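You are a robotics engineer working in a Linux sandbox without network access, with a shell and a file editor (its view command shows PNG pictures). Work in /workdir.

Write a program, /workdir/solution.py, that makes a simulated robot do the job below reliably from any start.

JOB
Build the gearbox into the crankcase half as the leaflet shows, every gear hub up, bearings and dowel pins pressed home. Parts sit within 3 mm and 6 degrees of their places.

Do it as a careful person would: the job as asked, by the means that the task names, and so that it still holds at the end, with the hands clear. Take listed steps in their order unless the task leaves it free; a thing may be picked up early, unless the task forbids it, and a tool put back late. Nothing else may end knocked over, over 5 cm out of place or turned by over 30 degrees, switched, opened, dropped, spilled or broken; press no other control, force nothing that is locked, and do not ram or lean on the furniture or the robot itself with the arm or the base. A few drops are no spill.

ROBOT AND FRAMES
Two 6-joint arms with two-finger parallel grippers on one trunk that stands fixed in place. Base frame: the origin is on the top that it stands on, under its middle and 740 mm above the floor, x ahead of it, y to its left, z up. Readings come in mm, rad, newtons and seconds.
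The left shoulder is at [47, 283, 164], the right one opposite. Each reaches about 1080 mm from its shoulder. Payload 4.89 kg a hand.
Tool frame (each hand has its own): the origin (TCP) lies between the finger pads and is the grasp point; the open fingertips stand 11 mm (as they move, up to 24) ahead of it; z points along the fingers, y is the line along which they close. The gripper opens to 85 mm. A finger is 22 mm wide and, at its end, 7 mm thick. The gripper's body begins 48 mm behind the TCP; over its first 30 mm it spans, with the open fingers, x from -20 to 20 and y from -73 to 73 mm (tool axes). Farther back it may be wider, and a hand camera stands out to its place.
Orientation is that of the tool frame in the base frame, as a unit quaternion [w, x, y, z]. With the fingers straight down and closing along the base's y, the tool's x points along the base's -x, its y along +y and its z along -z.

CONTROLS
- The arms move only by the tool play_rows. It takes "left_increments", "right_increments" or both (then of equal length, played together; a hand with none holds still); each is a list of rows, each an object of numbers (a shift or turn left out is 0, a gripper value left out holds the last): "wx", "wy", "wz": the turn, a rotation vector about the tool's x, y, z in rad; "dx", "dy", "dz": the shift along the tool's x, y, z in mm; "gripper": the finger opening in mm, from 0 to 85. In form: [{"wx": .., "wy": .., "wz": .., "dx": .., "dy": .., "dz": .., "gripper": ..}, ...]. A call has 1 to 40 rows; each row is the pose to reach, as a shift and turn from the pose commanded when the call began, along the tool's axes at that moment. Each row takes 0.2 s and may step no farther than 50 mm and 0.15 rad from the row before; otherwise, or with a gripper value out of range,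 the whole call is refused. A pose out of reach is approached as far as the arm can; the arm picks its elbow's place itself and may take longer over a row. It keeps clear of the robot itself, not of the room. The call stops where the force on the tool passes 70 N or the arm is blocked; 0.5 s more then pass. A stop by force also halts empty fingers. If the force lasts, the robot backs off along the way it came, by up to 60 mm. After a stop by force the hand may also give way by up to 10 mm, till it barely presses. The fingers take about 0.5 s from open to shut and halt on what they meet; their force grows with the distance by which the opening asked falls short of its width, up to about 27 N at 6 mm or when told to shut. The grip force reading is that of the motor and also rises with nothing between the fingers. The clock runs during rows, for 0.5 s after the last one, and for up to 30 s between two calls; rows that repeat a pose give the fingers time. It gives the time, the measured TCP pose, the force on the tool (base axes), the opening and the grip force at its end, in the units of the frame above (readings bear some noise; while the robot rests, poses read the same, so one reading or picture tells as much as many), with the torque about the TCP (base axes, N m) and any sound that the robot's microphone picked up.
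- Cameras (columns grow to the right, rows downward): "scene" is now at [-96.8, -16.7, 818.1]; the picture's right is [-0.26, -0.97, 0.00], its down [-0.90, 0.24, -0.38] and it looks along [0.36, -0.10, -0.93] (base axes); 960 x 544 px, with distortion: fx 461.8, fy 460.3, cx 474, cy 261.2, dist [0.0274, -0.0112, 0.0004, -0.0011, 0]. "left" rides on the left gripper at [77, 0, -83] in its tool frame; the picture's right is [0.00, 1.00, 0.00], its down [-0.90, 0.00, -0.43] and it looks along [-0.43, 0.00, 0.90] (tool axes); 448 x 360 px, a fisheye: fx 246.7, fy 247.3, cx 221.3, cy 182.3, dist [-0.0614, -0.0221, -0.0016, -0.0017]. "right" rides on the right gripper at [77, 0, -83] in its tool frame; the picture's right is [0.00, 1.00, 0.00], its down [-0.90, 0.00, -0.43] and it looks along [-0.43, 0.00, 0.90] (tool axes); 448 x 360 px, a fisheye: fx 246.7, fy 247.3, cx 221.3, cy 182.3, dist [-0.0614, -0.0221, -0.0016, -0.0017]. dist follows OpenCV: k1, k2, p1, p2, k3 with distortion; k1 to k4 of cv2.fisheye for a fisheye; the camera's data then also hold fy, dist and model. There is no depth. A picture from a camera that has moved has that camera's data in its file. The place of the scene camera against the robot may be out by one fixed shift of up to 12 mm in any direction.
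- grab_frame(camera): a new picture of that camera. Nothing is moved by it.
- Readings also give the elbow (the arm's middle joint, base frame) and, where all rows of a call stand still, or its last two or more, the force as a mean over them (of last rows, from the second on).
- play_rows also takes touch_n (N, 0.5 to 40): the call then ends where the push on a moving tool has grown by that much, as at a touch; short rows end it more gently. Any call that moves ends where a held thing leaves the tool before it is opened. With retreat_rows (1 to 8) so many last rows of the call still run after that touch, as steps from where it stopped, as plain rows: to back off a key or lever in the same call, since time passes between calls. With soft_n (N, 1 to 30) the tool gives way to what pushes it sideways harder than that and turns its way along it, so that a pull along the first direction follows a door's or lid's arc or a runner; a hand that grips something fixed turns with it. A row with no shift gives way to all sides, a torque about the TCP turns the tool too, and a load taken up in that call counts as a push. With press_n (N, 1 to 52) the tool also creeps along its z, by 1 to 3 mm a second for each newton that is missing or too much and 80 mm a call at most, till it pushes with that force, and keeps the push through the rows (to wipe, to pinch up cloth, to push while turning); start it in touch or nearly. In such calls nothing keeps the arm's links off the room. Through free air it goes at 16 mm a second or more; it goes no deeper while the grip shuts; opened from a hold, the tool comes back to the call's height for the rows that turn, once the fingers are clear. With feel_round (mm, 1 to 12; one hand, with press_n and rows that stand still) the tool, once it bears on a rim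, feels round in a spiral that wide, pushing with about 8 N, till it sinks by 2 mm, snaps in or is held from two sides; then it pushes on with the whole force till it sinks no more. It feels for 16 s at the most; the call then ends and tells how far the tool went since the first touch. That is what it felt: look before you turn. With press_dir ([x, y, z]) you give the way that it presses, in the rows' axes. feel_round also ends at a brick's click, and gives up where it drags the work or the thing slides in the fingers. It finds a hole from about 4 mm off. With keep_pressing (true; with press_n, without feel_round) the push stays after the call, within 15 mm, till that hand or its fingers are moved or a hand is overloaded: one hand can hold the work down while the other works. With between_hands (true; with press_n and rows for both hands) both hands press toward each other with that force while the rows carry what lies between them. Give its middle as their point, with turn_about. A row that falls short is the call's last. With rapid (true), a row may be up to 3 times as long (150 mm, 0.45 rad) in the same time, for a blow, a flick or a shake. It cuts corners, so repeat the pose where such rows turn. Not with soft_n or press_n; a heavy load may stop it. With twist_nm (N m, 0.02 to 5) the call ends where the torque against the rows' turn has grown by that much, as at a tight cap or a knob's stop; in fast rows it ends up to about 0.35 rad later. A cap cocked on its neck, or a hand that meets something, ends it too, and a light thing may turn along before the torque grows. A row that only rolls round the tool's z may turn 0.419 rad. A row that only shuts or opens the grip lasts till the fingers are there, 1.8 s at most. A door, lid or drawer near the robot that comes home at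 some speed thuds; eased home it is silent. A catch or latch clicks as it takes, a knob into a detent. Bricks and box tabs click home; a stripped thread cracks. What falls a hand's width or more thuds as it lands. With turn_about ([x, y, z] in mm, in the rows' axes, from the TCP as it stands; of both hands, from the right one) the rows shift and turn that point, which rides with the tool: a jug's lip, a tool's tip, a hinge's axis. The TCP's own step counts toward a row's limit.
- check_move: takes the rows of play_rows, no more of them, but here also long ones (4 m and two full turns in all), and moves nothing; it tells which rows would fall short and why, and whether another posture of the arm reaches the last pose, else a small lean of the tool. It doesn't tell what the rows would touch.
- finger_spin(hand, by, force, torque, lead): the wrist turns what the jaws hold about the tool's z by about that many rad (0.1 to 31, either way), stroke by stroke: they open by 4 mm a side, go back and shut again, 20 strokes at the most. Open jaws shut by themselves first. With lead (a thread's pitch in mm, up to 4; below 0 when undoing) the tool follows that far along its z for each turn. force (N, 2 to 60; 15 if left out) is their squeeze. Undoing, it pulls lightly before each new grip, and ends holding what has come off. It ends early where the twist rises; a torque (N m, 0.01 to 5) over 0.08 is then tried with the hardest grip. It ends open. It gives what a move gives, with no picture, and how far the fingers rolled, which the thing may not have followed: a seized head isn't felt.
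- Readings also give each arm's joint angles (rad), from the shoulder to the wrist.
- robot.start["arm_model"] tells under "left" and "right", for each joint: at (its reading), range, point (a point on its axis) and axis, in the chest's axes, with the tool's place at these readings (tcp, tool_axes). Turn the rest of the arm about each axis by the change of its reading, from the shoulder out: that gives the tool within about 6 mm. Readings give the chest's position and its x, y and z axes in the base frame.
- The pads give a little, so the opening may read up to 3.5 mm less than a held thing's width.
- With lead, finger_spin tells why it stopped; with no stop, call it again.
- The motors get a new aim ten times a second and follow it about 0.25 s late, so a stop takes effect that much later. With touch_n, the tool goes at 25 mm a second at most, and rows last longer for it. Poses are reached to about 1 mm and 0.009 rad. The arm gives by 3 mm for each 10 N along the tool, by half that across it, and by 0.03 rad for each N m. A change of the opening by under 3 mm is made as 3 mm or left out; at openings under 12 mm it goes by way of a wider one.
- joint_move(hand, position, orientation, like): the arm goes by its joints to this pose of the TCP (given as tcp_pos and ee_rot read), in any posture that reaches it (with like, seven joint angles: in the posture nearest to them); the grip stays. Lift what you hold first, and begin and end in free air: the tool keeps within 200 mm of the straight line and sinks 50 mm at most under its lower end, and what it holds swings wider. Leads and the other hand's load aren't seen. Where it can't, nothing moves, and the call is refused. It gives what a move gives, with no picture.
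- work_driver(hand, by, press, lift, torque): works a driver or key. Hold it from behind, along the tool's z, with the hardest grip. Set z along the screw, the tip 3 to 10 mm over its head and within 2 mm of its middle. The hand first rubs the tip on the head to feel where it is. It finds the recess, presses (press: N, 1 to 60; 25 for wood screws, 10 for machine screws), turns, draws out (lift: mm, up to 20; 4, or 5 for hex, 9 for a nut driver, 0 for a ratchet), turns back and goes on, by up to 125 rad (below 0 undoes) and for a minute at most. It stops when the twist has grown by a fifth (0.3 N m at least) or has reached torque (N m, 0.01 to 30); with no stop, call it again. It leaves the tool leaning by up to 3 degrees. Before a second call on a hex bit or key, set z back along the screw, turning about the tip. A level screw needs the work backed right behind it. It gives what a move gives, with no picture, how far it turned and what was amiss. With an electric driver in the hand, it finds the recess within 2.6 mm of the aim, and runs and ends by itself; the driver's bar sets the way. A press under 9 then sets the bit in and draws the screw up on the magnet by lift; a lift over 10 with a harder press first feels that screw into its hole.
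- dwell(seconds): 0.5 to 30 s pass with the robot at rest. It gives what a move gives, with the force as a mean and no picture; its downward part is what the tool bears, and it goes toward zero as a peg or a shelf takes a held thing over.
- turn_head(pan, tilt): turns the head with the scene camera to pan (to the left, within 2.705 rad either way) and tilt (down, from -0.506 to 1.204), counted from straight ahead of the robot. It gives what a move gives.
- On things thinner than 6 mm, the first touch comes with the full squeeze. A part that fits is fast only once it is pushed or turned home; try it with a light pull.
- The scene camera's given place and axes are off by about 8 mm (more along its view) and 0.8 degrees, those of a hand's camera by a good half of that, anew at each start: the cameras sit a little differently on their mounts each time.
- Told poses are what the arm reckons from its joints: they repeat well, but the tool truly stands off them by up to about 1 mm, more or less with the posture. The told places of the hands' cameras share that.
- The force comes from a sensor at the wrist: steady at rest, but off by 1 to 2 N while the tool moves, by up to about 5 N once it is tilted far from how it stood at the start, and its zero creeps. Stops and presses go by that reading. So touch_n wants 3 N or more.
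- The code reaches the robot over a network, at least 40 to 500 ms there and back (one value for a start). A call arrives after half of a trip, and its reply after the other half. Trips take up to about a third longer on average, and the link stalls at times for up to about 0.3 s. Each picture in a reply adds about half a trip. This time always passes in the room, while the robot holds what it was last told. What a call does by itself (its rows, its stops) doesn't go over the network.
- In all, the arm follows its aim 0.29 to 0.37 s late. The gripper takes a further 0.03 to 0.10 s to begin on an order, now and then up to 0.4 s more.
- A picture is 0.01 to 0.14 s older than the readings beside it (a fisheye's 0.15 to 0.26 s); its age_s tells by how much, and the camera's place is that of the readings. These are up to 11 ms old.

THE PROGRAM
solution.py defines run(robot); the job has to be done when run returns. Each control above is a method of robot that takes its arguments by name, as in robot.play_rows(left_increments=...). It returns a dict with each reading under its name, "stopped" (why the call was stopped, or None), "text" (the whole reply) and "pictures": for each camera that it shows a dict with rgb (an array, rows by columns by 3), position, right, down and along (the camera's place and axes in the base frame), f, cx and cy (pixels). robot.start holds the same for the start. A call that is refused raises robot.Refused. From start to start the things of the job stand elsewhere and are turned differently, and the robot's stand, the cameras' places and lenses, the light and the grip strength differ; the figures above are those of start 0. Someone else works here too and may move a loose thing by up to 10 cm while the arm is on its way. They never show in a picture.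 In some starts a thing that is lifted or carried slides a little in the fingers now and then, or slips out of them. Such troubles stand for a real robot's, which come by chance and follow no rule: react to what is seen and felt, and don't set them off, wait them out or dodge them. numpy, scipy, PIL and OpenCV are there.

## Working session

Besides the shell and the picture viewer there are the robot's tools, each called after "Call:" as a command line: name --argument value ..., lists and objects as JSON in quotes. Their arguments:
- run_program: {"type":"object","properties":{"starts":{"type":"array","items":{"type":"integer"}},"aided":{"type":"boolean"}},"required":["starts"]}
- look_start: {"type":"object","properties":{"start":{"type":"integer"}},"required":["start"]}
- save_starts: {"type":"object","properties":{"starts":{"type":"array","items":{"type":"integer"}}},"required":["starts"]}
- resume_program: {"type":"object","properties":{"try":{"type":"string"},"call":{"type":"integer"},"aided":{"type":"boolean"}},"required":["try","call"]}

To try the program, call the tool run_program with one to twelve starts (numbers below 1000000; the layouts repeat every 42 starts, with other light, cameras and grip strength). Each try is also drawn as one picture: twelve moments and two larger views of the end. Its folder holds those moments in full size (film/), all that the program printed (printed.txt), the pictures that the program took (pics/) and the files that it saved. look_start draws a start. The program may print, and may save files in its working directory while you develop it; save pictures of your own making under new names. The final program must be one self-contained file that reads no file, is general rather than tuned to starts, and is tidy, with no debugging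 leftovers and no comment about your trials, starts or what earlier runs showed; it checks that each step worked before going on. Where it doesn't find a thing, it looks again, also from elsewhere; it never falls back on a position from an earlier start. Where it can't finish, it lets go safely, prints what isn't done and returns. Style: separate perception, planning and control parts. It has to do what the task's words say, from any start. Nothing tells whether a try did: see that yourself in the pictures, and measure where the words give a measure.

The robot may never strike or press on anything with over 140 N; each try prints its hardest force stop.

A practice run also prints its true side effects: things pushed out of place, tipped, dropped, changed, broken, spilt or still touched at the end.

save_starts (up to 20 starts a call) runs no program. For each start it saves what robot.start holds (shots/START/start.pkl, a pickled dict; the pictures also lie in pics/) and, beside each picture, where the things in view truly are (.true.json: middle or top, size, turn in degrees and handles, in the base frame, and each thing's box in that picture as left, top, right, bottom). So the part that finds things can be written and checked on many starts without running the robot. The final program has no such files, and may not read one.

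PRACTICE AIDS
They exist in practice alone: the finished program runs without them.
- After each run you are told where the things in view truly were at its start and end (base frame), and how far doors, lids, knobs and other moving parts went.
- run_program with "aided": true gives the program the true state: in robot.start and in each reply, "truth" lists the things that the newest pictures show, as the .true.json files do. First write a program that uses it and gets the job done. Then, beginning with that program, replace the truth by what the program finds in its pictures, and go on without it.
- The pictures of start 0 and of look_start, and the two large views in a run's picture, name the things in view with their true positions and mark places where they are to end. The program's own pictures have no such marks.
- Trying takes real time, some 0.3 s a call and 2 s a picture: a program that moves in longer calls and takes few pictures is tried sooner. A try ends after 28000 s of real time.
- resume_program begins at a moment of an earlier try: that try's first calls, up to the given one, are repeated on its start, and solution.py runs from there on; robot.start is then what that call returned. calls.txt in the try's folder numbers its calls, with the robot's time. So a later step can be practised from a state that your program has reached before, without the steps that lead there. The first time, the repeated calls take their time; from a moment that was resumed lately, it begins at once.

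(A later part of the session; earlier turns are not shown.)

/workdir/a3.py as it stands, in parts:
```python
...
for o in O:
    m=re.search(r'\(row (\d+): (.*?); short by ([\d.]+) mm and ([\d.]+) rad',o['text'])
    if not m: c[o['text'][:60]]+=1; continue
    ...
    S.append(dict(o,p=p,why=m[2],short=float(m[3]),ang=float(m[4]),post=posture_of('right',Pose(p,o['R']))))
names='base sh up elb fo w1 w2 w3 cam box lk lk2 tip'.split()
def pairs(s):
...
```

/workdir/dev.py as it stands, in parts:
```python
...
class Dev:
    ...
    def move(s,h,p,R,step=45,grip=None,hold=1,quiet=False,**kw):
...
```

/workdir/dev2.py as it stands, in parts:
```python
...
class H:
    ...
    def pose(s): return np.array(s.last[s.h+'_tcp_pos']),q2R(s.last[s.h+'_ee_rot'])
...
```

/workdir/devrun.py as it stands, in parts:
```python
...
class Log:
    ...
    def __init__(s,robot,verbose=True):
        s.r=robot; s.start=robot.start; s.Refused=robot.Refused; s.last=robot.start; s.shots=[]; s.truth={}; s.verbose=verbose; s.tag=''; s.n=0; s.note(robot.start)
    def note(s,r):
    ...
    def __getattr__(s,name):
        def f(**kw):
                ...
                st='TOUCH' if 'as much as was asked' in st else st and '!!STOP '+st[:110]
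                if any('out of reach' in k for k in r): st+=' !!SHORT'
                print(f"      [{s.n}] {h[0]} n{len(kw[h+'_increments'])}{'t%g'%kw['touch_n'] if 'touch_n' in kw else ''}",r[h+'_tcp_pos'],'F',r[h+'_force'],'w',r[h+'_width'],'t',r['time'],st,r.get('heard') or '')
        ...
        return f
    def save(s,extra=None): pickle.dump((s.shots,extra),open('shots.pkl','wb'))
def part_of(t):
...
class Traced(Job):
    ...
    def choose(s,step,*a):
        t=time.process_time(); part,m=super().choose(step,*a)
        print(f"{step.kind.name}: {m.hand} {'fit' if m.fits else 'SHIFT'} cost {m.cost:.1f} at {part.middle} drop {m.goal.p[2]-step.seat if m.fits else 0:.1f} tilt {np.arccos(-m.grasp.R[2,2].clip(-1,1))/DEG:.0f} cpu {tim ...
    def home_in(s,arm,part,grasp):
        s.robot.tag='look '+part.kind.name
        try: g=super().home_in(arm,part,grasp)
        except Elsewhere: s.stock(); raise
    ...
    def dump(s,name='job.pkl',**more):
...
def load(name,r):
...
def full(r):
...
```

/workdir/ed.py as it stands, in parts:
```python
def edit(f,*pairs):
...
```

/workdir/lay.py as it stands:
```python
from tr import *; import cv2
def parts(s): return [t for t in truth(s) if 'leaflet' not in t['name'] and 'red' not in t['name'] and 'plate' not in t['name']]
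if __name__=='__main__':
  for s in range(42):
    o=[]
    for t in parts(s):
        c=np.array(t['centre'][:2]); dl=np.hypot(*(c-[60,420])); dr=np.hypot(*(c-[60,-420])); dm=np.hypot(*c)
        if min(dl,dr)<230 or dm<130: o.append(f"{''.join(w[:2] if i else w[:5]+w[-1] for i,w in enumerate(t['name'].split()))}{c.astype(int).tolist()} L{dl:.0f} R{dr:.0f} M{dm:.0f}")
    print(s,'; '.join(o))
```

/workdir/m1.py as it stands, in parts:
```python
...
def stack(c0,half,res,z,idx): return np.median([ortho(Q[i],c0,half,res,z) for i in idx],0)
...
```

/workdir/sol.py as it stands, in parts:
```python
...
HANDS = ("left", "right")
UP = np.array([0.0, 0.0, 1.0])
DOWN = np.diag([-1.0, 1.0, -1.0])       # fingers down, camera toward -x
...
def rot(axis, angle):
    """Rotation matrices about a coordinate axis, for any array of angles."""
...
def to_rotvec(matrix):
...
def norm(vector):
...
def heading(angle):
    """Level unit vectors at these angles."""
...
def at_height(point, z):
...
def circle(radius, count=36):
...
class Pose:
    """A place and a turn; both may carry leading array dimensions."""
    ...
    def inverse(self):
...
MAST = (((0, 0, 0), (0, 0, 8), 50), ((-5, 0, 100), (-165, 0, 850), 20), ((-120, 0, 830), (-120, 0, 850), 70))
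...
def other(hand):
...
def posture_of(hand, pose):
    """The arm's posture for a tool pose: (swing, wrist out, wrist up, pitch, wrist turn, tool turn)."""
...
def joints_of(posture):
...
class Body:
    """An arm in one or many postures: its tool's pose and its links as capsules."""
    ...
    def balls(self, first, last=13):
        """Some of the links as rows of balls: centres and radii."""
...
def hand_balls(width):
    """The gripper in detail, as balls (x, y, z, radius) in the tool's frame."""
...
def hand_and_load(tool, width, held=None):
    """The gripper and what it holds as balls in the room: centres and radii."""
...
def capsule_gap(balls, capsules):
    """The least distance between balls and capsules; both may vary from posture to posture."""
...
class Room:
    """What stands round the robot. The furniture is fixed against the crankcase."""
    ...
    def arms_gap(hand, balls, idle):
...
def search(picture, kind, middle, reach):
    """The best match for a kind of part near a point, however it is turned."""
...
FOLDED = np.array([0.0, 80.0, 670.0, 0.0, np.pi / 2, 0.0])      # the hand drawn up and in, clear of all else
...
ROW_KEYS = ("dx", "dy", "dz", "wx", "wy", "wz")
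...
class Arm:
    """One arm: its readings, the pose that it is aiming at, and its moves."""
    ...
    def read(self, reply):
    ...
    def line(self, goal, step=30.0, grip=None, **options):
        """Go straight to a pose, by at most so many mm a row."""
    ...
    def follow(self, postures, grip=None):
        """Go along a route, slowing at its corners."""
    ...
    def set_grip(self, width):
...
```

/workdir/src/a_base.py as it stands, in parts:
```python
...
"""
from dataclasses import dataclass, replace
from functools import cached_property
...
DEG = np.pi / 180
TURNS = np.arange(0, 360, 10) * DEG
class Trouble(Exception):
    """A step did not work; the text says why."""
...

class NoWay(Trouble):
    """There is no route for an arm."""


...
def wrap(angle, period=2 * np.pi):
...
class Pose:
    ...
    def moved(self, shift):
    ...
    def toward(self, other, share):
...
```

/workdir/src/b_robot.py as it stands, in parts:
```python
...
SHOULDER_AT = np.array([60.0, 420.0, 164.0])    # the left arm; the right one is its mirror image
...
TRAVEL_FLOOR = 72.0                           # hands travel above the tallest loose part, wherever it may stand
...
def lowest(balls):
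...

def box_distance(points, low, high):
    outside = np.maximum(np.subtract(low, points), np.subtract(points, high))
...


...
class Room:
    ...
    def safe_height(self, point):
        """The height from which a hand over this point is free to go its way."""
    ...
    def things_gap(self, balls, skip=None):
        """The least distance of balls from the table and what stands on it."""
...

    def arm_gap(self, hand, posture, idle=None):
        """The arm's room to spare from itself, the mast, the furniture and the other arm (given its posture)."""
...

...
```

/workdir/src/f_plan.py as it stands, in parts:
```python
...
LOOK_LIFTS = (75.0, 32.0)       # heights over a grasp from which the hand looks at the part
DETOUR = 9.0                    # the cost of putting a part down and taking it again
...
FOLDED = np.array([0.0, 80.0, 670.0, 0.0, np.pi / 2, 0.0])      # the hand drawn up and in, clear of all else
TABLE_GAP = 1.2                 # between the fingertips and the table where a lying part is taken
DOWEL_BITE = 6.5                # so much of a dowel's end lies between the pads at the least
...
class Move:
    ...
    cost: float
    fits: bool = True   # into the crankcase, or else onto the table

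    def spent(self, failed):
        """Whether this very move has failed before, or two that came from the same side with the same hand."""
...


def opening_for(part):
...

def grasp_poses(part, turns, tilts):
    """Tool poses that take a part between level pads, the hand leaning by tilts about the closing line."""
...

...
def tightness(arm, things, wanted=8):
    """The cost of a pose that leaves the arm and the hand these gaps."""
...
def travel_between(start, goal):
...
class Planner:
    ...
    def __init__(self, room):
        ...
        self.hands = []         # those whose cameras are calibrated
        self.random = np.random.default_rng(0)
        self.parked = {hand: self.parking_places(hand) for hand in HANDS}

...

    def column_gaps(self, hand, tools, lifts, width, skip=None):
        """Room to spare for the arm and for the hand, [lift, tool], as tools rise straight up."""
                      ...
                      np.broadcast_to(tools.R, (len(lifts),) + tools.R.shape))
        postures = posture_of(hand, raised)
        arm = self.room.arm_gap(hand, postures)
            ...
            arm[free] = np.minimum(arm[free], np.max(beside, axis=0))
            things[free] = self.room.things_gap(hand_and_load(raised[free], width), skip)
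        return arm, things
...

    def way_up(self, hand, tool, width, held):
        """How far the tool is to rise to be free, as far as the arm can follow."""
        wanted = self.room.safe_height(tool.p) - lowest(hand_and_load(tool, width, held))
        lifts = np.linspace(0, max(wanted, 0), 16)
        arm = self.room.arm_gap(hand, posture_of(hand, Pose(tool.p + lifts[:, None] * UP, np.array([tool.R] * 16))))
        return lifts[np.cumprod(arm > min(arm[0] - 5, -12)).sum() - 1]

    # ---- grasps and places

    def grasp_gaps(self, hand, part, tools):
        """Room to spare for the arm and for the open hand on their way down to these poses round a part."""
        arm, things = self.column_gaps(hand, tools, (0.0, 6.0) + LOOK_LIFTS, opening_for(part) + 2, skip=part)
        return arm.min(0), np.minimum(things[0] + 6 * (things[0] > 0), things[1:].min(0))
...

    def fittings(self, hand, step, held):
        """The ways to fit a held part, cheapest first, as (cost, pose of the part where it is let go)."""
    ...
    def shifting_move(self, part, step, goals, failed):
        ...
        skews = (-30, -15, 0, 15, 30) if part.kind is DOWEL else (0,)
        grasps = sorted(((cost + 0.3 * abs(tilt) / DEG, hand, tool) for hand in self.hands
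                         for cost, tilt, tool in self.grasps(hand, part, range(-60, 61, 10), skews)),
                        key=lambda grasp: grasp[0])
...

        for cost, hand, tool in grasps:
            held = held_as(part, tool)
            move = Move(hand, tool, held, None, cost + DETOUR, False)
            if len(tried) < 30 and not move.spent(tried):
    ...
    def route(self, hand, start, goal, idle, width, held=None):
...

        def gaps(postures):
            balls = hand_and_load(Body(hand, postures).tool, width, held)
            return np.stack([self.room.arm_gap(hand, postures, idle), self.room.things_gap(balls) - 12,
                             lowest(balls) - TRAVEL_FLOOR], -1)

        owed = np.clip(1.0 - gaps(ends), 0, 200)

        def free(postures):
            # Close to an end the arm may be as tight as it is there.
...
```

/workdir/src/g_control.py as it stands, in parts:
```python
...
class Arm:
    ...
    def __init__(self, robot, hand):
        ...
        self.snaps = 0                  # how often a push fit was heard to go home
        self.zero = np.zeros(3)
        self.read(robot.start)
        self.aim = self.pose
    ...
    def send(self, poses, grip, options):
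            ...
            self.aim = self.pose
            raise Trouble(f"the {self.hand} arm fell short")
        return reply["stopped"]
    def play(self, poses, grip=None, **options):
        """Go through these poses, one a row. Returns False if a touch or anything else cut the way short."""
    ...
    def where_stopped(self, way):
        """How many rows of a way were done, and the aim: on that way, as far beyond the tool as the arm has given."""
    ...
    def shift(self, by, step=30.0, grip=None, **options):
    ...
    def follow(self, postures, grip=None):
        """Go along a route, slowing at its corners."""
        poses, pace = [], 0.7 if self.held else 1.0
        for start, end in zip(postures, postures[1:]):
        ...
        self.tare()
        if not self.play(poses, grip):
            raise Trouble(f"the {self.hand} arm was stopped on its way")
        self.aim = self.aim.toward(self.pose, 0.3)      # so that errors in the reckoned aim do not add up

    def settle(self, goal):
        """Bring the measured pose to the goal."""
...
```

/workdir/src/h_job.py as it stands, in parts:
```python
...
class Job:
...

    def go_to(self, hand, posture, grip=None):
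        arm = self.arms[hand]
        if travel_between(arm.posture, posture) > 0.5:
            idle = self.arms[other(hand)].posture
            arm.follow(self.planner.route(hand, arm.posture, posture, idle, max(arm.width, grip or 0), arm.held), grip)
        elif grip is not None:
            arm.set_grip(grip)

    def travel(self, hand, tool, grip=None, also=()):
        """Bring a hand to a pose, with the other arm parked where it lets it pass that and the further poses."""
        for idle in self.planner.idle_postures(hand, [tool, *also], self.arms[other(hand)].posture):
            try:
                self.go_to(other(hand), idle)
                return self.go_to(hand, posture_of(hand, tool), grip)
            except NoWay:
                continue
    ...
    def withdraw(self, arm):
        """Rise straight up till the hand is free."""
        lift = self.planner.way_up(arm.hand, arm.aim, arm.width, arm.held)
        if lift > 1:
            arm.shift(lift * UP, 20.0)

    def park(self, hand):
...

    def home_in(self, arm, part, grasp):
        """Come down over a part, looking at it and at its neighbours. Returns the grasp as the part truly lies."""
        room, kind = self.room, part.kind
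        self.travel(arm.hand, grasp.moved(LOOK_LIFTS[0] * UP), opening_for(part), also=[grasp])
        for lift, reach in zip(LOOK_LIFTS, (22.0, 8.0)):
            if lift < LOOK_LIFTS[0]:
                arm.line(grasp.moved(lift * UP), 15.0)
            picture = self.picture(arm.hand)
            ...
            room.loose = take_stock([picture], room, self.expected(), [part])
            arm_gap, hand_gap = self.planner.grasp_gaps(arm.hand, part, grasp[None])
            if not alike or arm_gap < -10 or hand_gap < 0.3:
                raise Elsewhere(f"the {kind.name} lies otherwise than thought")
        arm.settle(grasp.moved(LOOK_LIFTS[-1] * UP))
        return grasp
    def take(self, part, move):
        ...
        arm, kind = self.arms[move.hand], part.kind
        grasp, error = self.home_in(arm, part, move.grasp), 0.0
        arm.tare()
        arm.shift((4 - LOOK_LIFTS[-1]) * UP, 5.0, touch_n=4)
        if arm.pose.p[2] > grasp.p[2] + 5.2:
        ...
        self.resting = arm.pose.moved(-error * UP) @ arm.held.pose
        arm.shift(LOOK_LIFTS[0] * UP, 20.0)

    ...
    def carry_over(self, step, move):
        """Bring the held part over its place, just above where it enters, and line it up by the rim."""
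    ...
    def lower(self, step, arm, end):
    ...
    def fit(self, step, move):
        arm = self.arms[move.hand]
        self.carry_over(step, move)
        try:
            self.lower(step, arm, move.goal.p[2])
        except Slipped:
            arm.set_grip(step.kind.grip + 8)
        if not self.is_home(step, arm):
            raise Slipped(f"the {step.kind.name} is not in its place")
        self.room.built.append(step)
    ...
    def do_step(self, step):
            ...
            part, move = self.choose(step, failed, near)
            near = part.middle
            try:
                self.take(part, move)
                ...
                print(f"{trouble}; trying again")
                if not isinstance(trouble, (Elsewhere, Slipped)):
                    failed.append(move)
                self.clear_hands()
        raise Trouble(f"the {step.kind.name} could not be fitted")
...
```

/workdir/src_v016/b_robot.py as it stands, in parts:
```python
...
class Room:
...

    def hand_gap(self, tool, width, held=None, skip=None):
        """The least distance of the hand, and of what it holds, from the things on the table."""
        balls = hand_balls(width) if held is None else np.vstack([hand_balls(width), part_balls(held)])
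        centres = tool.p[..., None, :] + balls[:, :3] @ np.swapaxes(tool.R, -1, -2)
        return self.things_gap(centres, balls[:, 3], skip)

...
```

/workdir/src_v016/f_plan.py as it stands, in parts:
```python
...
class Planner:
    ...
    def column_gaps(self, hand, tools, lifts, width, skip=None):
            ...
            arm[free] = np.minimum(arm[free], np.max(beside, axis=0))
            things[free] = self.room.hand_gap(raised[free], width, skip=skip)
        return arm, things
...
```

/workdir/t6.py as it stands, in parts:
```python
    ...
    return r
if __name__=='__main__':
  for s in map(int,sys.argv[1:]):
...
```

```bash
cd /workdir; python - <<'E'
s=open('devrun.py').read()
s=s.replace("""if any('out of reach' in k for k in r): st+=' !!SHORT'""","""for k in r:
                    if 'out of reach' in k: st+=' !!SHORT '+str(r[k])[:110]
                if '!!' in st and 'left the tool' not in st: s.events.append((s.n,h,st,{k:v for k,v in r.items() if k.startswith(('left_','right_'))}))""")
s=s.replace("s.tag=''; s.n=0;","s.tag=''; s.n=0; s.events=[];")
s=s.replace("def save(s,extra=None): pickle.dump((s.shots,extra),open('shots.pkl','wb'))","def save(s,extra=None): pickle.dump((s.shots,extra),open('shots.pkl','wb')); pickle.dump(s.events,open('events.pkl','wb'))")
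open('devrun.py','w').write(s)
E
cat > solution.py <<'E'
import sys; sys.path.insert(0,'/workdir')
from devrun import *
def self_gap(hand,post,idle):
    body=Body(hand,post); far=body.balls(5)
    j=joints_of(post); lo=np.array([-2.967,-1.658,0.25,-1.152,0.2,-3.0]); hi=np.array([2.967,1.955,2.765,4.765,2.94,3.0])
    lim=np.minimum(j-lo,hi-j).min(-1)*2000
    return np.min([lim,capsule_gap(far,body.links[:3])-24,capsule_gap(body.balls(4,5),body.links[:2])-24,capsule_gap(body.balls(8),body.links[4:5])-24,
        capsule_gap(body.balls(1),MAST)-14,Room.arms_gap(hand,body.balls(1),idle)],axis=0)
def run(robot):
    arms={h:Arm(robot,h) for h in HANDS}
    for a in arms.values(): a.follow([a.posture,FOLDED])
    seed=int(abs(robot.start['left_tcp_pos'][0]*10)); rng=np.random.default_rng(seed); out=[]
    for hand,width,swing in (('right',28,0.5),('right',10,0.5),('right',50,0.5),('right',28,0),('left',28,0)):
        arm=arms[hand]; o=arms[other(hand)]
        if hand=='left': arm.follow([arm.posture,FOLDED])
        o.follow([o.posture,np.r_[swing,FOLDED[1:]]]); arm.set_grip(width); idle=posture_of(o.hand,o.pose)
        n=0; t0=time.time()
        while n<130 and time.time()-t0<200:
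            a=rng.uniform(-1.1,0.4); R=rot(2,a+rng.uniform(-1,1))@rot(1,rng.uniform(0,1.1))@DOWN
            if rng.random()<0.5: R=R@rot(2,np.pi)
            p=at_height((60,420),rng.uniform(15,150))+heading(a)*70; d=heading(a)
            s=np.arange(0,150,5.0); posts=posture_of(hand,Pose(p+s[:,None]*d,np.array([R]*len(s)))); g=self_gap(hand,posts,idle)
            if not g.max()>35: continue
            i1=np.argmax(g>35); bad=np.flatnonzero(g[:i1]<-30); i0=bad[-1] if len(bad) else 0
            if i1<=i0+1 or np.abs(np.diff(joints_of(posts[i0:i1+1]),axis=0)).max()>0.15 or i1-i0>27: continue
            if capsule_gap(Body(hand,posts[i0]).balls(7),[((60,420,0),(60,420,184),60)])>20: continue
            top=posts[i1]; via=posture_of(hand,Pose(p+(s[i1]+40)*d+150*UP,R))
            way=np.vstack([np.linspace(arm.posture,via,40),np.linspace(via,top,20)])
            if self_gap(hand,way,idle).min()<15: continue
            poses=[Body(hand,w).tool for w in way[4::5]]; m=len(poses)
            poses+=[Pose(p+s[i]*d,R) for i in range(i1-1,i0-1,-1)]
            steps=[arm.aim.inverse()@q for q in poses]
            rows=[dict(zip(ROW_KEYS,map(float,np.r_[st.p,to_rotvec(st.R)]))) for st in steps]
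            try: r=robot.check_move(**{hand+'_increments':rows})
            except robot.Refused as e: out.append(dict(text='REFUSED '+str(e))); n+=1; continue
            out.append(dict(text=r['text'],hand=hand,m=m,ps=np.array([q.p for q in poses[m:]]),R=R,d=d,width=arm.width,idle=idle,iwidth=o.width)); n+=1
        print(hand,width,swing,n)
    pickle.dump(out,open('probe.pkl','wb'))
E
python - <<'E'
from devrun import *
print((rot(2,0.)@rot(1,0.6)@DOWN)[:,2])
E
```

```text
[-0.6  0.  -0.8]
```

Call:
run_program --starts '[0]'

```text
start 0: the program ran to its end; ended at 321 s after 663 calls; force stops 0; side effects: none; picture: runs/022_start0/film.png
truly, at the start (base frame, mm): smallest black gear middle [245.0, -202.0, 9.0], turned 96.0 degrees; largest silver gear middle [14.0, -277.0, 9.0], turned -99.0 degrees; small black gear middle [327.0, 195.0, 9.0], turned 175.0 degrees; large silver gear middle [122.0, -187.0, 9.0], turned -46.0 degrees; large black gear middle [64.0, 73.0, 9.0], turned 165.0 degrees; small silver gear middle [221.0, -470.0, 9.0], turned 125.0 degrees; largest black gear middle [372.0, 306.0, 9.0], turned -77.0 degrees; smallest silver gear middle [271.0, -326.0, 9.0], turned 36.0 degrees; wide shift fork middle [317.0, 50.0, 8.0], turned -166.0 degrees; narrow shift fork middle [228.0, 144.0, 8.0], turned 90.0 degrees; shift drum middle [125.0, 252.0, 35.0], turned 169.0 degrees; small ball bearing middle [114.0, 191.0, 5.0], turned -64.0 degrees; large ball bearing middle [349.0, -59.0, 6.0], turned 113.0 degrees; dowel pin middle [304.0, 279.0, 5.0], turned 36.0 degrees; dowel pin middle [278.0, 108.0, 5.0], turned 79.0 degrees; gearbox leaflet middle [502.0, -7.0, 133.0], turned -90.0 degrees
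truly, at the end (base frame, mm): smallest black gear middle [245.0, -202.0, 9.0], turned 96.0 degrees; largest silver gear middle [14.0, -277.0, 9.0], turned -99.0 degrees; small black gear middle [327.0, 195.0, 9.0], turned 175.0 degrees; large silver gear middle [122.0, -187.0, 9.0], turned -46.0 degrees; large black gear middle [64.0, 73.0, 9.0], turned 165.0 degrees; small silver gear middle [221.0, -470.0, 9.0], turned 125.0 degrees; largest black gear middle [372.0, 306.0, 9.0], turned -77.0 degrees; smallest silver gear middle [271.0, -326.0, 9.0], turned 36.0 degrees; wide shift fork middle [317.0, 50.0, 8.0], turned -166.0 degrees; narrow shift fork middle [228.0, 144.0, 8.0], turned 90.0 degrees; shift drum middle [125.0, 252.0, 35.0], turned 169.0 degrees; small ball bearing middle [114.0, 191.0, 5.0], turned -64.0 degrees; large ball bearing middle [349.0, -59.0, 6.0], turned 113.0 degrees; dowel pin middle [304.0, 279.0, 5.0], turned 36.0 degrees; dowel pin middle [278.0, 108.0, 5.0], turned 79.0 degrees
right 28 0.5 130
right 10 0.5 130
right 50 0.5 130
right 28 0 130
left 28 0 130
```

```bash
cd /workdir; cat > a12.py <<'E'
from devrun import *
import re,collections
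O=pickle.load(open('runs/022_start0/probe.pkl','rb'))
S=[];c=collections.Counter()
for o in O:
    m=re.search(r'\(row (\d+): (.*?); short by ([\d.]+) mm and ([\d.]+) rad',o['text'])
    if not m: c[o['text'][:60]]+=1; continue
    k=int(m[1])-1-o['m']
    if k<0: c['early '+m[2]]+=1; continue
    c[m[2]]+=1
    p=o['ps'][k]+o['d']*min(float(m[3]),5.0)
    S.append(dict(o,p=p,why=m[2],short=float(m[3]),post=posture_of(o['hand'],Pose(p,o['R'])),first=k==0))
names='base sh up elb fo w1 w2 w3 cam box lk lk2 tip'.split()
def pairs(s):
    body=Body(s['hand'],s['post']);res=[];o=Body(other(s['hand']),s['idle']) if s['hand']=='right' else body
    for i in range(6,13):
        b=body.balls(i,i+1)
        for j in range(0,3): res.append((round(float(capsule_gap(b,o.links[j:j+1]))),names[i],names[j]))
    return sorted(res)
if __name__=='__main__':
    print(c,sum(s['first'] for s in S))
    import cv2
    img=np.full((900,1200,3),255,np.uint8)
    G=collections.defaultdict(list)
    for s in S:
        r=pairs(s); G[r[0][1:]].append((r[0][0],s['p'][2],s['width']))
        cs,rs=hand_and_load(Pose(s['p'],s['R']),s['width']); d=norm(cs[:,:2]-[60,420])-rs; i=np.argmin(d)
        s['near']=(d[i],cs[i,2],hand_balls(s['width'])[i])
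        col={10:(255,0,0),28:(0,150,0),50:(0,0,255)}[min((10,28,50),key=lambda w:abs(w-s['width']))]
        cv2.circle(img,(int(d[i]*6),int(880-cs[i,2]*3.4)),4,col,-1 if hand_balls(s['width'])[i][2]>-5 else 1)
    for x in range(0,200,10): cv2.line(img,(x*6,0),(x*6,900),(200,200,200)); cv2.putText(img,str(x),(x*6,895),0,0.4,(0,0,0))
    for z in range(0,260,20): cv2.line(img,(0,int(880-z*3.4)),(1200,int(880-z*3.4)),(200,200,200)); cv2.putText(img,str(z),(0,int(880-z*3.4)),0,0.4,(0,0,0))
    cv2.imwrite('v/a.png',img[:,:1000])
    for k,v in sorted(G.items()):
        v=np.array(v); print(k,len(v),np.percentile(v[:,0],[0,25,50,75,100]).round())
E
python a12.py
```

```text
Counter({"the arm would meet the robot's body": 366, 'the arm would meet the other arm': 257, 'early joint 6 at its end (1 is at the shoulder)': 19, 'early joint 3 at its end (1 is at the shoulder)': 4, "early the arm would meet the robot's body": 3, 'early joint 3, 6 at its end (1 is at the shoulder)': 1}) 1
('box', 'base') 29 [11. 18. 21. 23. 41.]
('box', 'sh') 21 [ 3. 12. 18. 27. 42.]
('cam', 'base') 78 [ 9. 14. 18. 22. 47.]
('cam', 'sh') 69 [-2. 12. 18. 24. 44.]
('lk', 'base') 1 [16. 16. 16. 16. 16.]
('lk', 'sh') 40 [ 1. 14. 22. 27. 43.]
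('lk2', 'base') 4 [26. 29. 30. 32. 35.]
('lk2', 'sh') 60 [-5.  9. 17. 24. 54.]
('tip', 'base') 273 [-2. 22. 31. 42. 58.]
('tip', 'sh') 47 [ 6. 12. 17. 24. 48.]
('w3', 'sh') 1 [20. 20. 20. 20. 20.]
```

View /workdir/v/a.png

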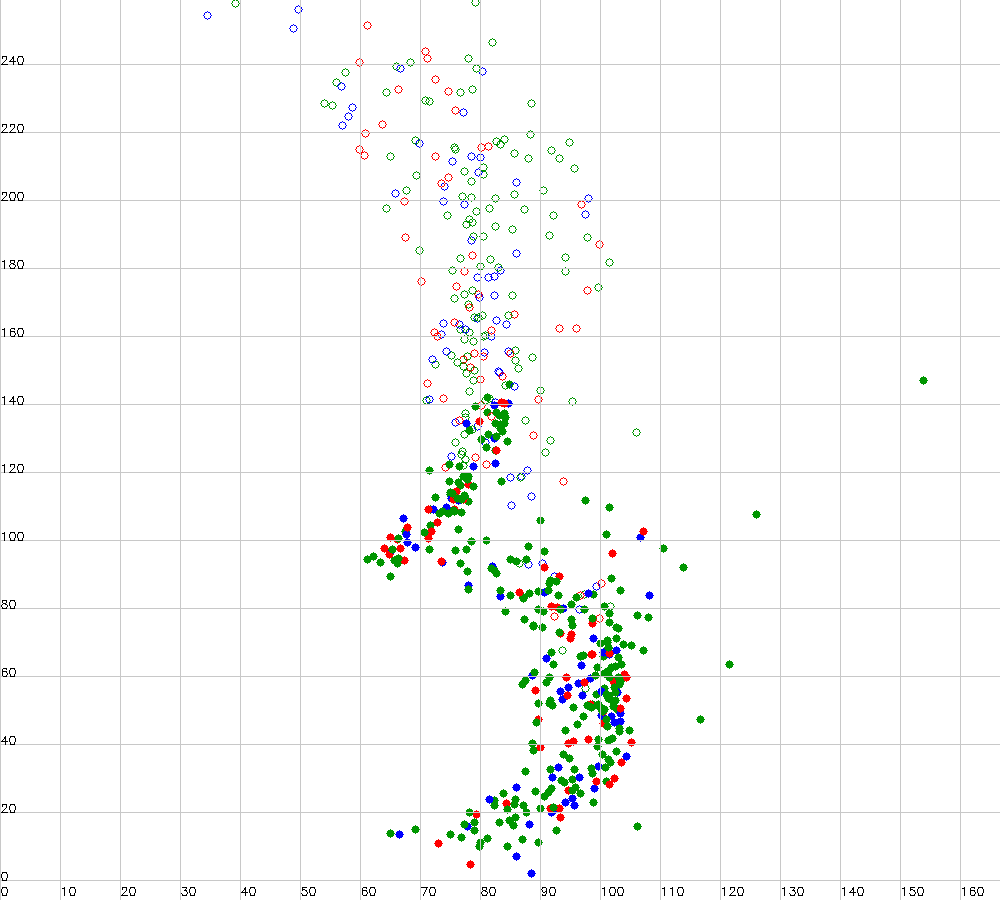

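```bash
cd /workdir; cat > a13.py <<'E'
from a12 import *
T=[]
for s in S:
    if 'body' not in s['why']: continue
    cs,rs=hand_and_load(Pose(s['p'],s['R']),s['width']); T.append((cs-[60,420,0],rs,s))
print(len(T))
def g(R,z0):
    return np.array([(np.hypot(np.maximum(norm(c[:,:2])-R,0),c[:,2]-z0)-r).min() for c,r,s in T])
best=[]
low=np.array([s['hand']=='right' for c,r,s in T])
for R in (0,20,30,40,50,60,70):
  for z0 in (40,45,50,55,60):
    v=g(R,z0)[low]; best.append((np.percentile(v,92)-np.percentile(v,30),R,z0,np.percentile(v,[5,25,50,75,90,97,100]).round(1).tolist()))
for b in sorted(best)[:6]: print(b)
R,z0=sorted(best)[0][1:3]; v=g(R,z0)
az=np.array([np.arctan2(*s['d'][1::-1])/DEG for c,r,s in T]); 
img=np.full((600,1000,3),255,np.uint8)
for (c,r,s),vv in zip(T,v):
    i=np.argmin(np.hypot(np.maximum(norm(c[:,:2])-R,0),c[:,2]-z0)-r); a=np.arctan2(c[i,1],c[i,0])/DEG
    col={10:(255,0,0),28:(0,150,0),50:(0,0,255)}[min((10,28,50),key=lambda w:abs(w-s['width']))]
    cv2.circle(img,(int((a+90)*7),int(600-(vv-20)*8)),4,col,-1 if s['hand']=='right' else 1)
for x in range(-90,50,10): cv2.line(img,((x+90)*7,0),((x+90)*7,600),(200,200,200)); cv2.putText(img,str(x),((x+90)*7,595),0,0.4,(0,0,0))
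for z in range(20,100,5): cv2.line(img,(0,600-(z-20)*8),(1000,600-(z-20)*8),(200,200,200)); cv2.putText(img,str(z),(0,600-(z-20)*8),0,0.4,(0,0,0))
cv2.imwrite('v/a.png',img)
E
python a13.py
```

```text
366
(np.float64(8.205628599572748), 60, 50, [31.9, 37.1, 41.0, 43.6, 46.0, 48.9, 53.9])
(np.float64(8.36413539995064), 50, 55, [41.6, 46.2, 50.2, 53.0, 54.9, 56.9, 60.7])
(np.float64(8.403910435509047), 60, 55, [32.4, 37.5, 40.6, 43.4, 45.7, 47.6, 51.5])
(np.float64(8.540038670902476), 40, 60, [50.0, 55.1, 59.7, 62.6, 64.6, 67.7, 69.3])
(np.float64(8.550061821192454), 70, 55, [22.8, 28.1, 31.3, 34.3, 37.1, 38.7, 42.8])
(np.float64(8.583379065073245), 30, 55, [59.9, 64.1, 69.2, 72.3, 74.2, 75.7, 79.6])
```

View /workdir/v/a.png

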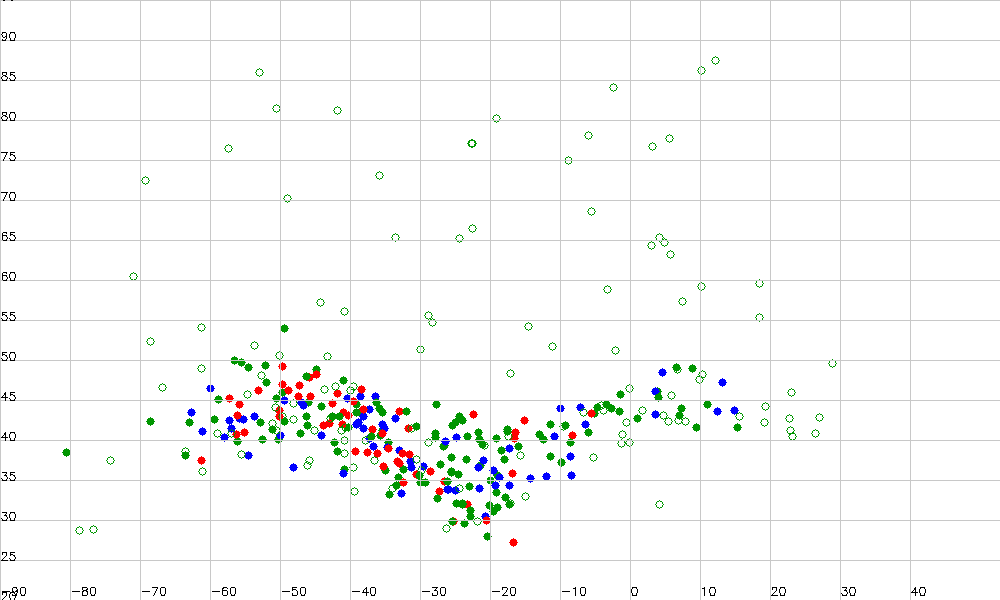

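```bash
cd /workdir; cat ed.py; cat > e1.py <<'E'
from ed import edit
edit('a_base.py',
('''class NoWay(Trouble):''','''class Blocked(Trouble):
    """An arm did not get where it was sent."""


class NoWay(Trouble):'''))
edit('b_robot.py',
('''def box_distance(''','''def foot_gap(balls):
    """How far balls are outside the bulge round either arm's foot, which the robot lets no hand enter."""
    centres, radii = balls
    out = np.hypot(centres[..., 0] - SHOULDER_AT[0], np.abs(centres[..., 1]) - SHOULDER_AT[1])
    return (np.hypot(np.maximum(out - 50, 0), centres[..., 2] - 55) - radii).min(-1) - 55


def box_distance('''),
('''    def arm_gap(self, hand, posture, idle=None):''','''    def hand_gap(self, tool, width, held=None, skip=None):
        """The room to spare for the gripper and its load."""
        return np.minimum(self.things_gap(hand_and_load(tool, width, held), skip), foot_gap(hand_and_load(tool, width)))

    def arm_gap(self, hand, posture, idle=None):'''))
edit('f_plan.py',
('''TABLE_GAP = 1.2 ''','''SLANTS = (0.0, 1.2)             # a leaning hand comes straight down, or else about along its fingers
TABLE_GAP = 1.2 '''),
('''    fits: bool = True   # into the crankcase, or else onto the table
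''','''    fits: bool = True   # into the crankcase, or else onto the table
    slant: float = 0.0  # of the way to the grasp and back
'''),
('''def grasp_poses(''','''def hover(tools, lift, slant=0.0):
    """Tool poses raised by lift; with a slant they also draw back along the fingers."""
    lift = np.asarray(lift, float)[..., None]
    places = tools.p + lift * UP - slant * np.maximum(lift - 4, 0) * tools.R[..., 2] * [1, 1, 0]
    return Pose(places, np.broadcast_to(tools.R, places.shape + (3,)))


def grasp_poses('''),
('''        self.random = np.random.default_rng(0)
''','''        self.shunned = []       # (hand, posture) where an arm was blocked
        self.random = np.random.default_rng(0)
'''),
(('''    def column_gaps(''','''        postures = posture_of(hand, raised)'''),'''    def column_gaps(self, hand, tools, lifts, width, skip=None, slant=0.0):
        """Room to spare for the arm and for the hand, [lift, tool], as tools rise."""
        raised = hover(tools, np.reshape(lifts, (-1, 1)), slant)
'''),
('''self.room.things_gap(hand_and_load(raised[free], width), skip)''','''self.room.hand_gap(raised[free], width, skip=skip)'''),
(('''    def way_up(''','''    # ---- grasps and places'''),'''    def way_up(self, hand, tool, width, held):
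        """Where the tool is to rise to be free, as far as the arm can follow."""
        wanted = self.room.safe_height(tool.p) - lowest(hand_and_load(tool, width, held))
        ends = []
        for slant in SLANTS:
            tools = hover(tool, np.linspace(0, max(wanted, 0), 16), slant)
            arm, foot = self.room.arm_gap(hand, posture_of(hand, tools)), foot_gap(hand_and_load(tools, width))
            free = (arm > min(arm[0] - 5, -12)) & (foot > min(foot[0] - 1, 0))
            ends.append(tools[np.cumprod(free).sum() - 1])
        return max(ends, key=lambda end: end.p[2])

'''),
(('''    def grasp_gaps(''','''    def fittings('''),'''    def grasp_gaps(self, hand, part, tools, slant=0.0):
        """Room to spare for the arm and for the open hand on their way down to these poses round a part."""
        lifts = (0.0, 6.0, 18.0, 52.0) + LOOK_LIFTS
        arm, things = self.column_gaps(hand, tools, lifts, opening_for(part) + 2, part, slant)
        return arm.min(0), np.minimum(things[0] + 6 * (things[0] > 0), things[1:].min(0))

    def grasps(self, hand, part, tilts, skews=(0,), slant=0.0):
        """The ways to take a part, cheapest first, as (cost, tilt, tool). Skewed jaws turn a lying part straight."""
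        turns = np.r_[skews, np.add(skews, 180)] * DEG if part.lying else TURNS
        turns, tilts = (a.ravel() for a in np.meshgrid(turns, np.array(tilts) * DEG))
        tools = grasp_poses(part, part.yaw + turns, tilts)
        arm, things = self.grasp_gaps(hand, part, tools, slant)
        askew = np.abs(wrap(turns, np.pi))
        cost = tightness(arm, things) + 15 * askew * part.lying + 5 * (askew > 0.01) * bool(part.kind.jaws) + slant
        return [(cost[i], tilts[i], tools[i]) for i in np.argsort(cost) if arm[i] > -8 and things[i] > 0.5]

'''),
('''        grasps = sorted(((cost + 0.3 * abs(tilt) / DEG, hand, tool) for hand in self.hands
                         for cost, tilt, tool in self.grasps(hand, part, range(-60, 61, 10), skews)),''',
'''        grasps = sorted(((cost + 0.3 * abs(tilt) / DEG, hand, tool, slant) for hand in self.hands for slant in SLANTS
                         for cost, tilt, tool in self.grasps(hand, part, range(-60, 61, 10), skews, slant)),'''),
('''        for cost, hand, tool in grasps:''','''        for cost, hand, tool, slant in grasps:'''),
('''cost + DETOUR, False)''','''cost + DETOUR, False, slant)'''),
(('''        def gaps(postures):''','''        owed = '''),'''        def gaps(postures):
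            tools = Body(hand, postures).tool
            arm = np.min([self.room.arm_gap(hand, postures, idle)]
                         + [travel_between(postures, bad) - 50 for each, bad in self.shunned if each == hand], axis=0)
            return np.stack([arm, self.room.hand_gap(tools, width, held) - 12,
                             lowest(hand_and_load(tools, width, held)) - TRAVEL_FLOOR], -1)

'''))
edit('g_control.py',
('''        self.zero = np.zeros(3)
''','''        self.blocked = None             # the posture in which it was last stopped on a route
        self.zero = np.zeros(3)
'''),
('''raise Trouble(f"the {self.hand} arm fell short")''','''raise Blocked(f"the {self.hand} arm fell short")'''),
('''        """Go along a route, slowing at its corners."""
        poses, pace = [], 0.7 if self.held else 1.0''','''        """Go along a route, slowing at its corners. If it is stopped, it goes back a little and raises Blocked."""
        poses, pace = [self.aim], 0.7 if self.held else 1.0'''),
('''        if not self.play(poses, grip):
            raise Trouble(f"the {self.hand} arm was stopped on its way")
        self.aim = self.aim.toward(self.pose, 0.3)      # so that errors in the reckoned aim do not add up
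''','''        with suppress(Blocked):
            if self.play(poses[1:], grip):
                self.aim = self.aim.toward(self.pose, 0.3)      # so that errors in the reckoned aim do not add up
                return
        self.blocked, row = self.posture, self.where_stopped(poses)[0]
        self.play(poses[row::-1][:3])
        raise Blocked(f"the {self.hand} arm was stopped on its way")
'''))
edit('a_base.py',('from dataclasses import','from contextlib import suppress\nfrom dataclasses import'))
edit('h_job.py',
(('''    def go_to(''','''    def travel('''),'''    def go_to(self, hand, posture, grip=None):
        """Bring an arm to a posture, by another route if it is blocked."""
        arm, idle = self.arms[hand], self.arms[other(hand)].posture
        if travel_between(arm.posture, posture) < 0.5:
            return grip is None or arm.set_grip(grip)
        for _ in range(3):
            route = self.planner.route(hand, arm.posture, posture, idle, max(arm.width, grip or 0), arm.held)
            with suppress(Blocked):
                return arm.follow(route, grip)
            self.planner.shunned.append((hand, arm.blocked))
            if travel_between(arm.blocked, posture) < 30:
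                break
        raise NoWay(f"the {hand} arm does not get there")

'''),
('''        """Rise straight up till the hand is free."""
        lift = self.planner.way_up(arm.hand, arm.aim, arm.width, arm.held)
        if lift > 1:
            arm.shift(lift * UP, 20.0)
''','''        """Rise till the hand is free."""
        end = self.planner.way_up(arm.hand, arm.aim, arm.width, arm.held)
        if end.p[2] > arm.aim.p[2] + 1:
            with suppress(Blocked):
                arm.line(end, 20.0)
'''),
('''    def home_in(self, arm, part, grasp):''','''    def home_in(self, arm, part, grasp, slant):'''),
('''grasp.moved(LOOK_LIFTS[0] * UP), opening_for(part)''','''hover(grasp, LOOK_LIFTS[0], slant), opening_for(part)'''),
('''arm.line(grasp.moved(lift * UP), 15.0)''','''arm.line(hover(grasp, lift, slant), 15.0)'''),
('''part, grasp[None])''','''part, grasp[None], slant)'''),
('''arm.settle(grasp.moved(LOOK_LIFTS[-1] * UP))''','''arm.settle(hover(grasp, LOOK_LIFTS[-1], slant))'''),
('''self.home_in(arm, part, move.grasp), 0.0''','''self.home_in(arm, part, move.grasp, move.slant), 0.0'''),
('''        arm.shift((4 - LOOK_LIFTS[-1]) * UP, 5.0, touch_n=4)''','''        arm.shift(grasp.p + 4 * UP - hover(grasp, LOOK_LIFTS[-1], move.slant).p, 5.0, touch_n=4)'''),
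('''        arm.shift(LOOK_LIFTS[0] * UP, 20.0)''','''        arm.line(hover(arm.aim, LOOK_LIFTS[0], move.slant), 20.0)'''),
('''        self.carry_over(step, move)
        try:
            self.lower(step, arm, move.goal.p[2])
        except Slipped:
            arm.set_grip(step.kind.grip + 8)
''','''        try:
            self.carry_over(step, move)
            self.lower(step, arm, move.goal.p[2])
        except Slipped:
            if norm((arm.pose @ move.held.pose).p[:2] - move.goal.p[:2]) > 15:
                raise
'''),
('''            near = part.middle
            try:''','''            near, self.planner.shunned = part.middle, []
            try:'''),
('''                if not isinstance(trouble, (Elsewhere, Slipped)):
                    failed.append(move)
''','''                if isinstance(trouble, Slipped):
                    near = at_height(self.arms[move.hand].pose.p, 0)
                elif not isinstance(trouble, Elsewhere):
                    failed.append(move)
'''))
s=open('devrun.py').read()
s=s.replace("def home_in(s,arm,part,grasp):","def home_in(s,arm,part,grasp,slant):").replace("super().home_in(arm,part,grasp)","super().home_in(arm,part,grasp,slant)").replace("""{'fit' if m.fits else 'SHIFT'}""","""{'fit' if m.fits else 'SHIFT'}{' slant'*(m.slant>0)}""")
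open('devrun.py','w').write(s)
E
python e1.py && python build.py && cat t6.py a5.py
```

```text
def edit(f,*pairs):
    f='/workdir/src/'+f; s=open(f).read()
    for a,b in pairs:
        if isinstance(a,tuple): a=s[s.index(a[0]):s.index(a[1],s.index(a[0]))]
        assert s.count(a)==1,(f,a,s.count(a))
        s=s.replace(a,b)
    open(f,'w').write(s)
from devrun import *; from tr import *; import time,sys
from lay import parts
C=pickle.load(open('cases.pkl','rb'))
def room_of(s):
    r=Room(level_pose(*C[s][0][:2])); r.loose=[part_of(t) for t in parts(s)]+[Part(BLOCK,r.case@level_pose(195,165))]
    for t in truth(s):
        if 'gearbox leaf' in t['name']: r.leaflet_from_case=r.case.inverse()@level_pose(*t['centre'][:2],(t['yaw']+90)*DEG)@level_pose(-96,0); r.leaflet_half=220
    return r
if __name__=='__main__':
  for s in map(int,sys.argv[1:]):
    r=room_of(s); P=Planner(r); o=[]; t=time.time()
    P.hands=[h for h in HANDS if len(P.views_round(h,r.case.apply(CASE_MIDDLE),5))>=3]
    for st in LEAFLET:
        ps=[p for p in r.loose if p.kind is st.kind]
        if not ps: o.append('?'); r.built.append(st); continue
        p,m=min(((p,P.best_move(p,st,[])) for p in ps),key=lambda c:c[1].cost if c[1] else 1e9)
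        if m is None: o.append('[NONE '+short(st.kind)+']')
        else:
            o.append(f"{m.hand[0]}{m.cost:.0f}" if m.fits else f"[{short(st.kind)} {m.hand[0]}{m.cost:.0f}{'U'*bool(p.lying and m.goal.R[2,2]>.9)}]")
            if m.fits and m.goal.p[2]>st.seat+(11 if st.seat<27 and st.kind.family=='gear' else 0): o[-1]+=f"+{m.goal.p[2]-st.seat:.0f}"
            if m.fits:
                tool=m.goal@m.held.pose.inverse(); w=2*st.kind.bore+(6 if st.pressed else 4) if st.kind.bore else 0.
                pr=P.presses(st,w,m.hand,tool)
                if not pr: o[-1]+='(NOPRESS)'
                elif st.kind is not DOWEL and (pr[0][0]!=m.hand or norm(to_rotvec(tool.R.T@pr[0][1].R))>0.05): o[-1]+='(~)'
        r.loose.remove(p); r.built.append(st)
    print(s,C[s][0][:2].round(),''.join(h[0] for h in P.hands),' '.join(o),round(time.time()-t),flush=True)
from t6 import *
def upto(s,n):
    r=room_of(s); P=Planner(r); P.hands=list(HANDS)
    for st in LEAFLET[:n]:
        p=[p for p in r.loose if p.kind is st.kind][0]; r.loose.remove(p); r.built.append(st)
    return r,P
if __name__=='__main__':
  for s,n in ((4,4),(5,12),(33,13),(34,13),(10,13)):
    r,P=upto(s,n); st=LEAFLET[n]
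    for p in [p for p in r.loose if p.kind is st.kind]:
        print(s,'case',r.case.p,short(p.kind),p.middle,p.pose.p,round(p.yaw/DEG),'dist base',[round(norm(p.middle[:2]-[60,y])) for y in (420,-420)], 'near',[(short(q.kind),round(-overlap(p,q))) for q in r.loose if q is not p and overlap(p,q)>-60])
        for h in HANDS:
            turns=(np.r_[-45:46:15,135:226:15]*DEG if p.lying else TURNS)
            turns,tilts=(a.ravel() for a in np.meshgrid(turns,np.arange(-70,71,10)*DEG))
            tools=grasp_poses(p,p.yaw+turns,tilts); arm,th=P.grasp_gaps(h,p,tools)
            o=np.argsort(-np.minimum(arm,th*3))[:6]
            print('    ',h,[(round(turns[i]/DEG),round(tilts[i]/DEG),round(arm[i]),round(th[i],1)) for i in o])
```

```bash
cd /workdir; sed -i "s/{m.hand\[0\]}{m.cost:.0f}{'U'/{m.hand[0]}{m.cost:.0f}{'s'*(m.slant>0)}{'U'/" t6.py; (timeout 560 python t6.py 1 3 15 18 27 4 21 0 2 5 6 7 8 9 10 11 12 13 14 16 17 > o1.txt &  timeout 560 python t6.py 19 20 22 23 24 25 26 28 29 30 31 32 33 34 35 36 37 38 39 40 41 > o2.txt; wait); cat o1.txt o2.txt | sed -E 's/ [lr][0-9] / /g; s/ [lr][0-9] / /g'
```

```text
1 [304. 408.] lr [smbl r12] l0 [shdr l12] [dopi r45s] 19
3 [305. 207.] lr l0 l4 [smba r14s] [dopi r39s] 21
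15 [255. 158.] lr l0 [labl l16s] [XSsi l12] l0(~) l3+1 [NONE dopi] 21
18 [305. 207.] lr l0 l0 l0 [dopi r9] 20
27 [204. -92.] lr [lasi r12] [smsi r12] [XLbl r14s] [XSsi r15] l3 [dopi r9] 20
4 [305. 208.] lr l0 [wish l28] [XLbl l12] [shdr l12] l5 25
21 [205. 108.] lr l0 l0 r0 [laba l23] 23
0 [155. -42.] lr l0 [smsi l12] r0 l4 21
2 [255. 158.] lr [smbl l12] l0 [shdr l15] l3+1 20
5 [255. 157.] lr l0 [labl l12] l0 l3+1 18
6 [205.   8.] lr [smbl r15] [smsi r18] r0 r3 22
7 [305. 208.] lr [smbl r16s] l0 l0 l3 17
8 [305. 207.] lr l0 r0 l0 17
9 [255. 157.] lr l0 l0 [shdr l15] l3+1 15
10 [ 205. -192.] lr [XLsi r15] [lasi r18] [smsi r12] r0 [dopi r9] 14
11 [205.   8.] lr [smbl r12] [smsi r12] l8 r3 25
12 [255. 158.] lr l0 l5 r0 l3+1 12
13 [304. 208.] lr [smbl l15] l0 l0 l10 12
14 [205.   8.] lr [XLsi r12] [lasi r12] [smsi r15] l0 r4 24
16 [254. 158.] lr l0 l0 r0 l3+1 10
17 [204.   7.] lr [lasi r12] [smsi r15] l0 r5 23
19 [205.   8.] lr r0 [smsi r19] r0 r5 17
20 [205.   8.] lr r0 [smsi r12] r0 [laba r12] 25
22 [255. 108.] lr [XSbl r16] l0 l0 l0 20
23 [305. 208.] lr l0 l0 l0 15
24 [305. 208.] lr l0 r0 [smba l19s] 16
25 [ 205. -192.] lr [lasi r15] [smsi r15] r3 [dopi l9U] 13
26 [204. -92.] lr r10 [lasi r12] [smsi r15] r0 r6 16
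28 [205.   7.] lr [XLsi r12] r0 [smsi r15] r1 r5 19
29 [205. -92.] lr [smbl r12] [wish r15] r0 [smba r16s] 18
30 [205.   8.] lr r0 [smsi r19s] [XSsi r15] r3 19
31 [255. 108.] lr l0 l0 r0 15
32 [204.   8.] lr r0 r10 [nash r12] [smba r15] [dopi l10U] 24
33 [205.   8.] lr [XLsi r12] [lasi r18] l0 r1 17
34 [ 204. -192.] lr [lasi r15] [smsi r12] [XSsi r12] l3 [dopi r12U] 13
35 [304. 208.] lr l0 [labl r19s] l0 l3 18
36 [204.   8.] lr r12 l0 [smsi r15] r0 r5 19
37 [205. -92.] lr [lasi r15] [smsi r12] [XSsi r12] r3 18
38 [204. -92.] lr [lasi r16s] [wish r15] [smsi r19s] r0 [smba r15] [laba r14] 21
39 [204.   8.] lr [XSbl r20s] [smbl r14] [smsi r18] l0 r6 19
40 [205.   8.] lr r0 [smsi r15] r0 r13 19
41 [205. -42.] lr [XSbl r12] r0 r0 [XSsi r12] l3 19
```

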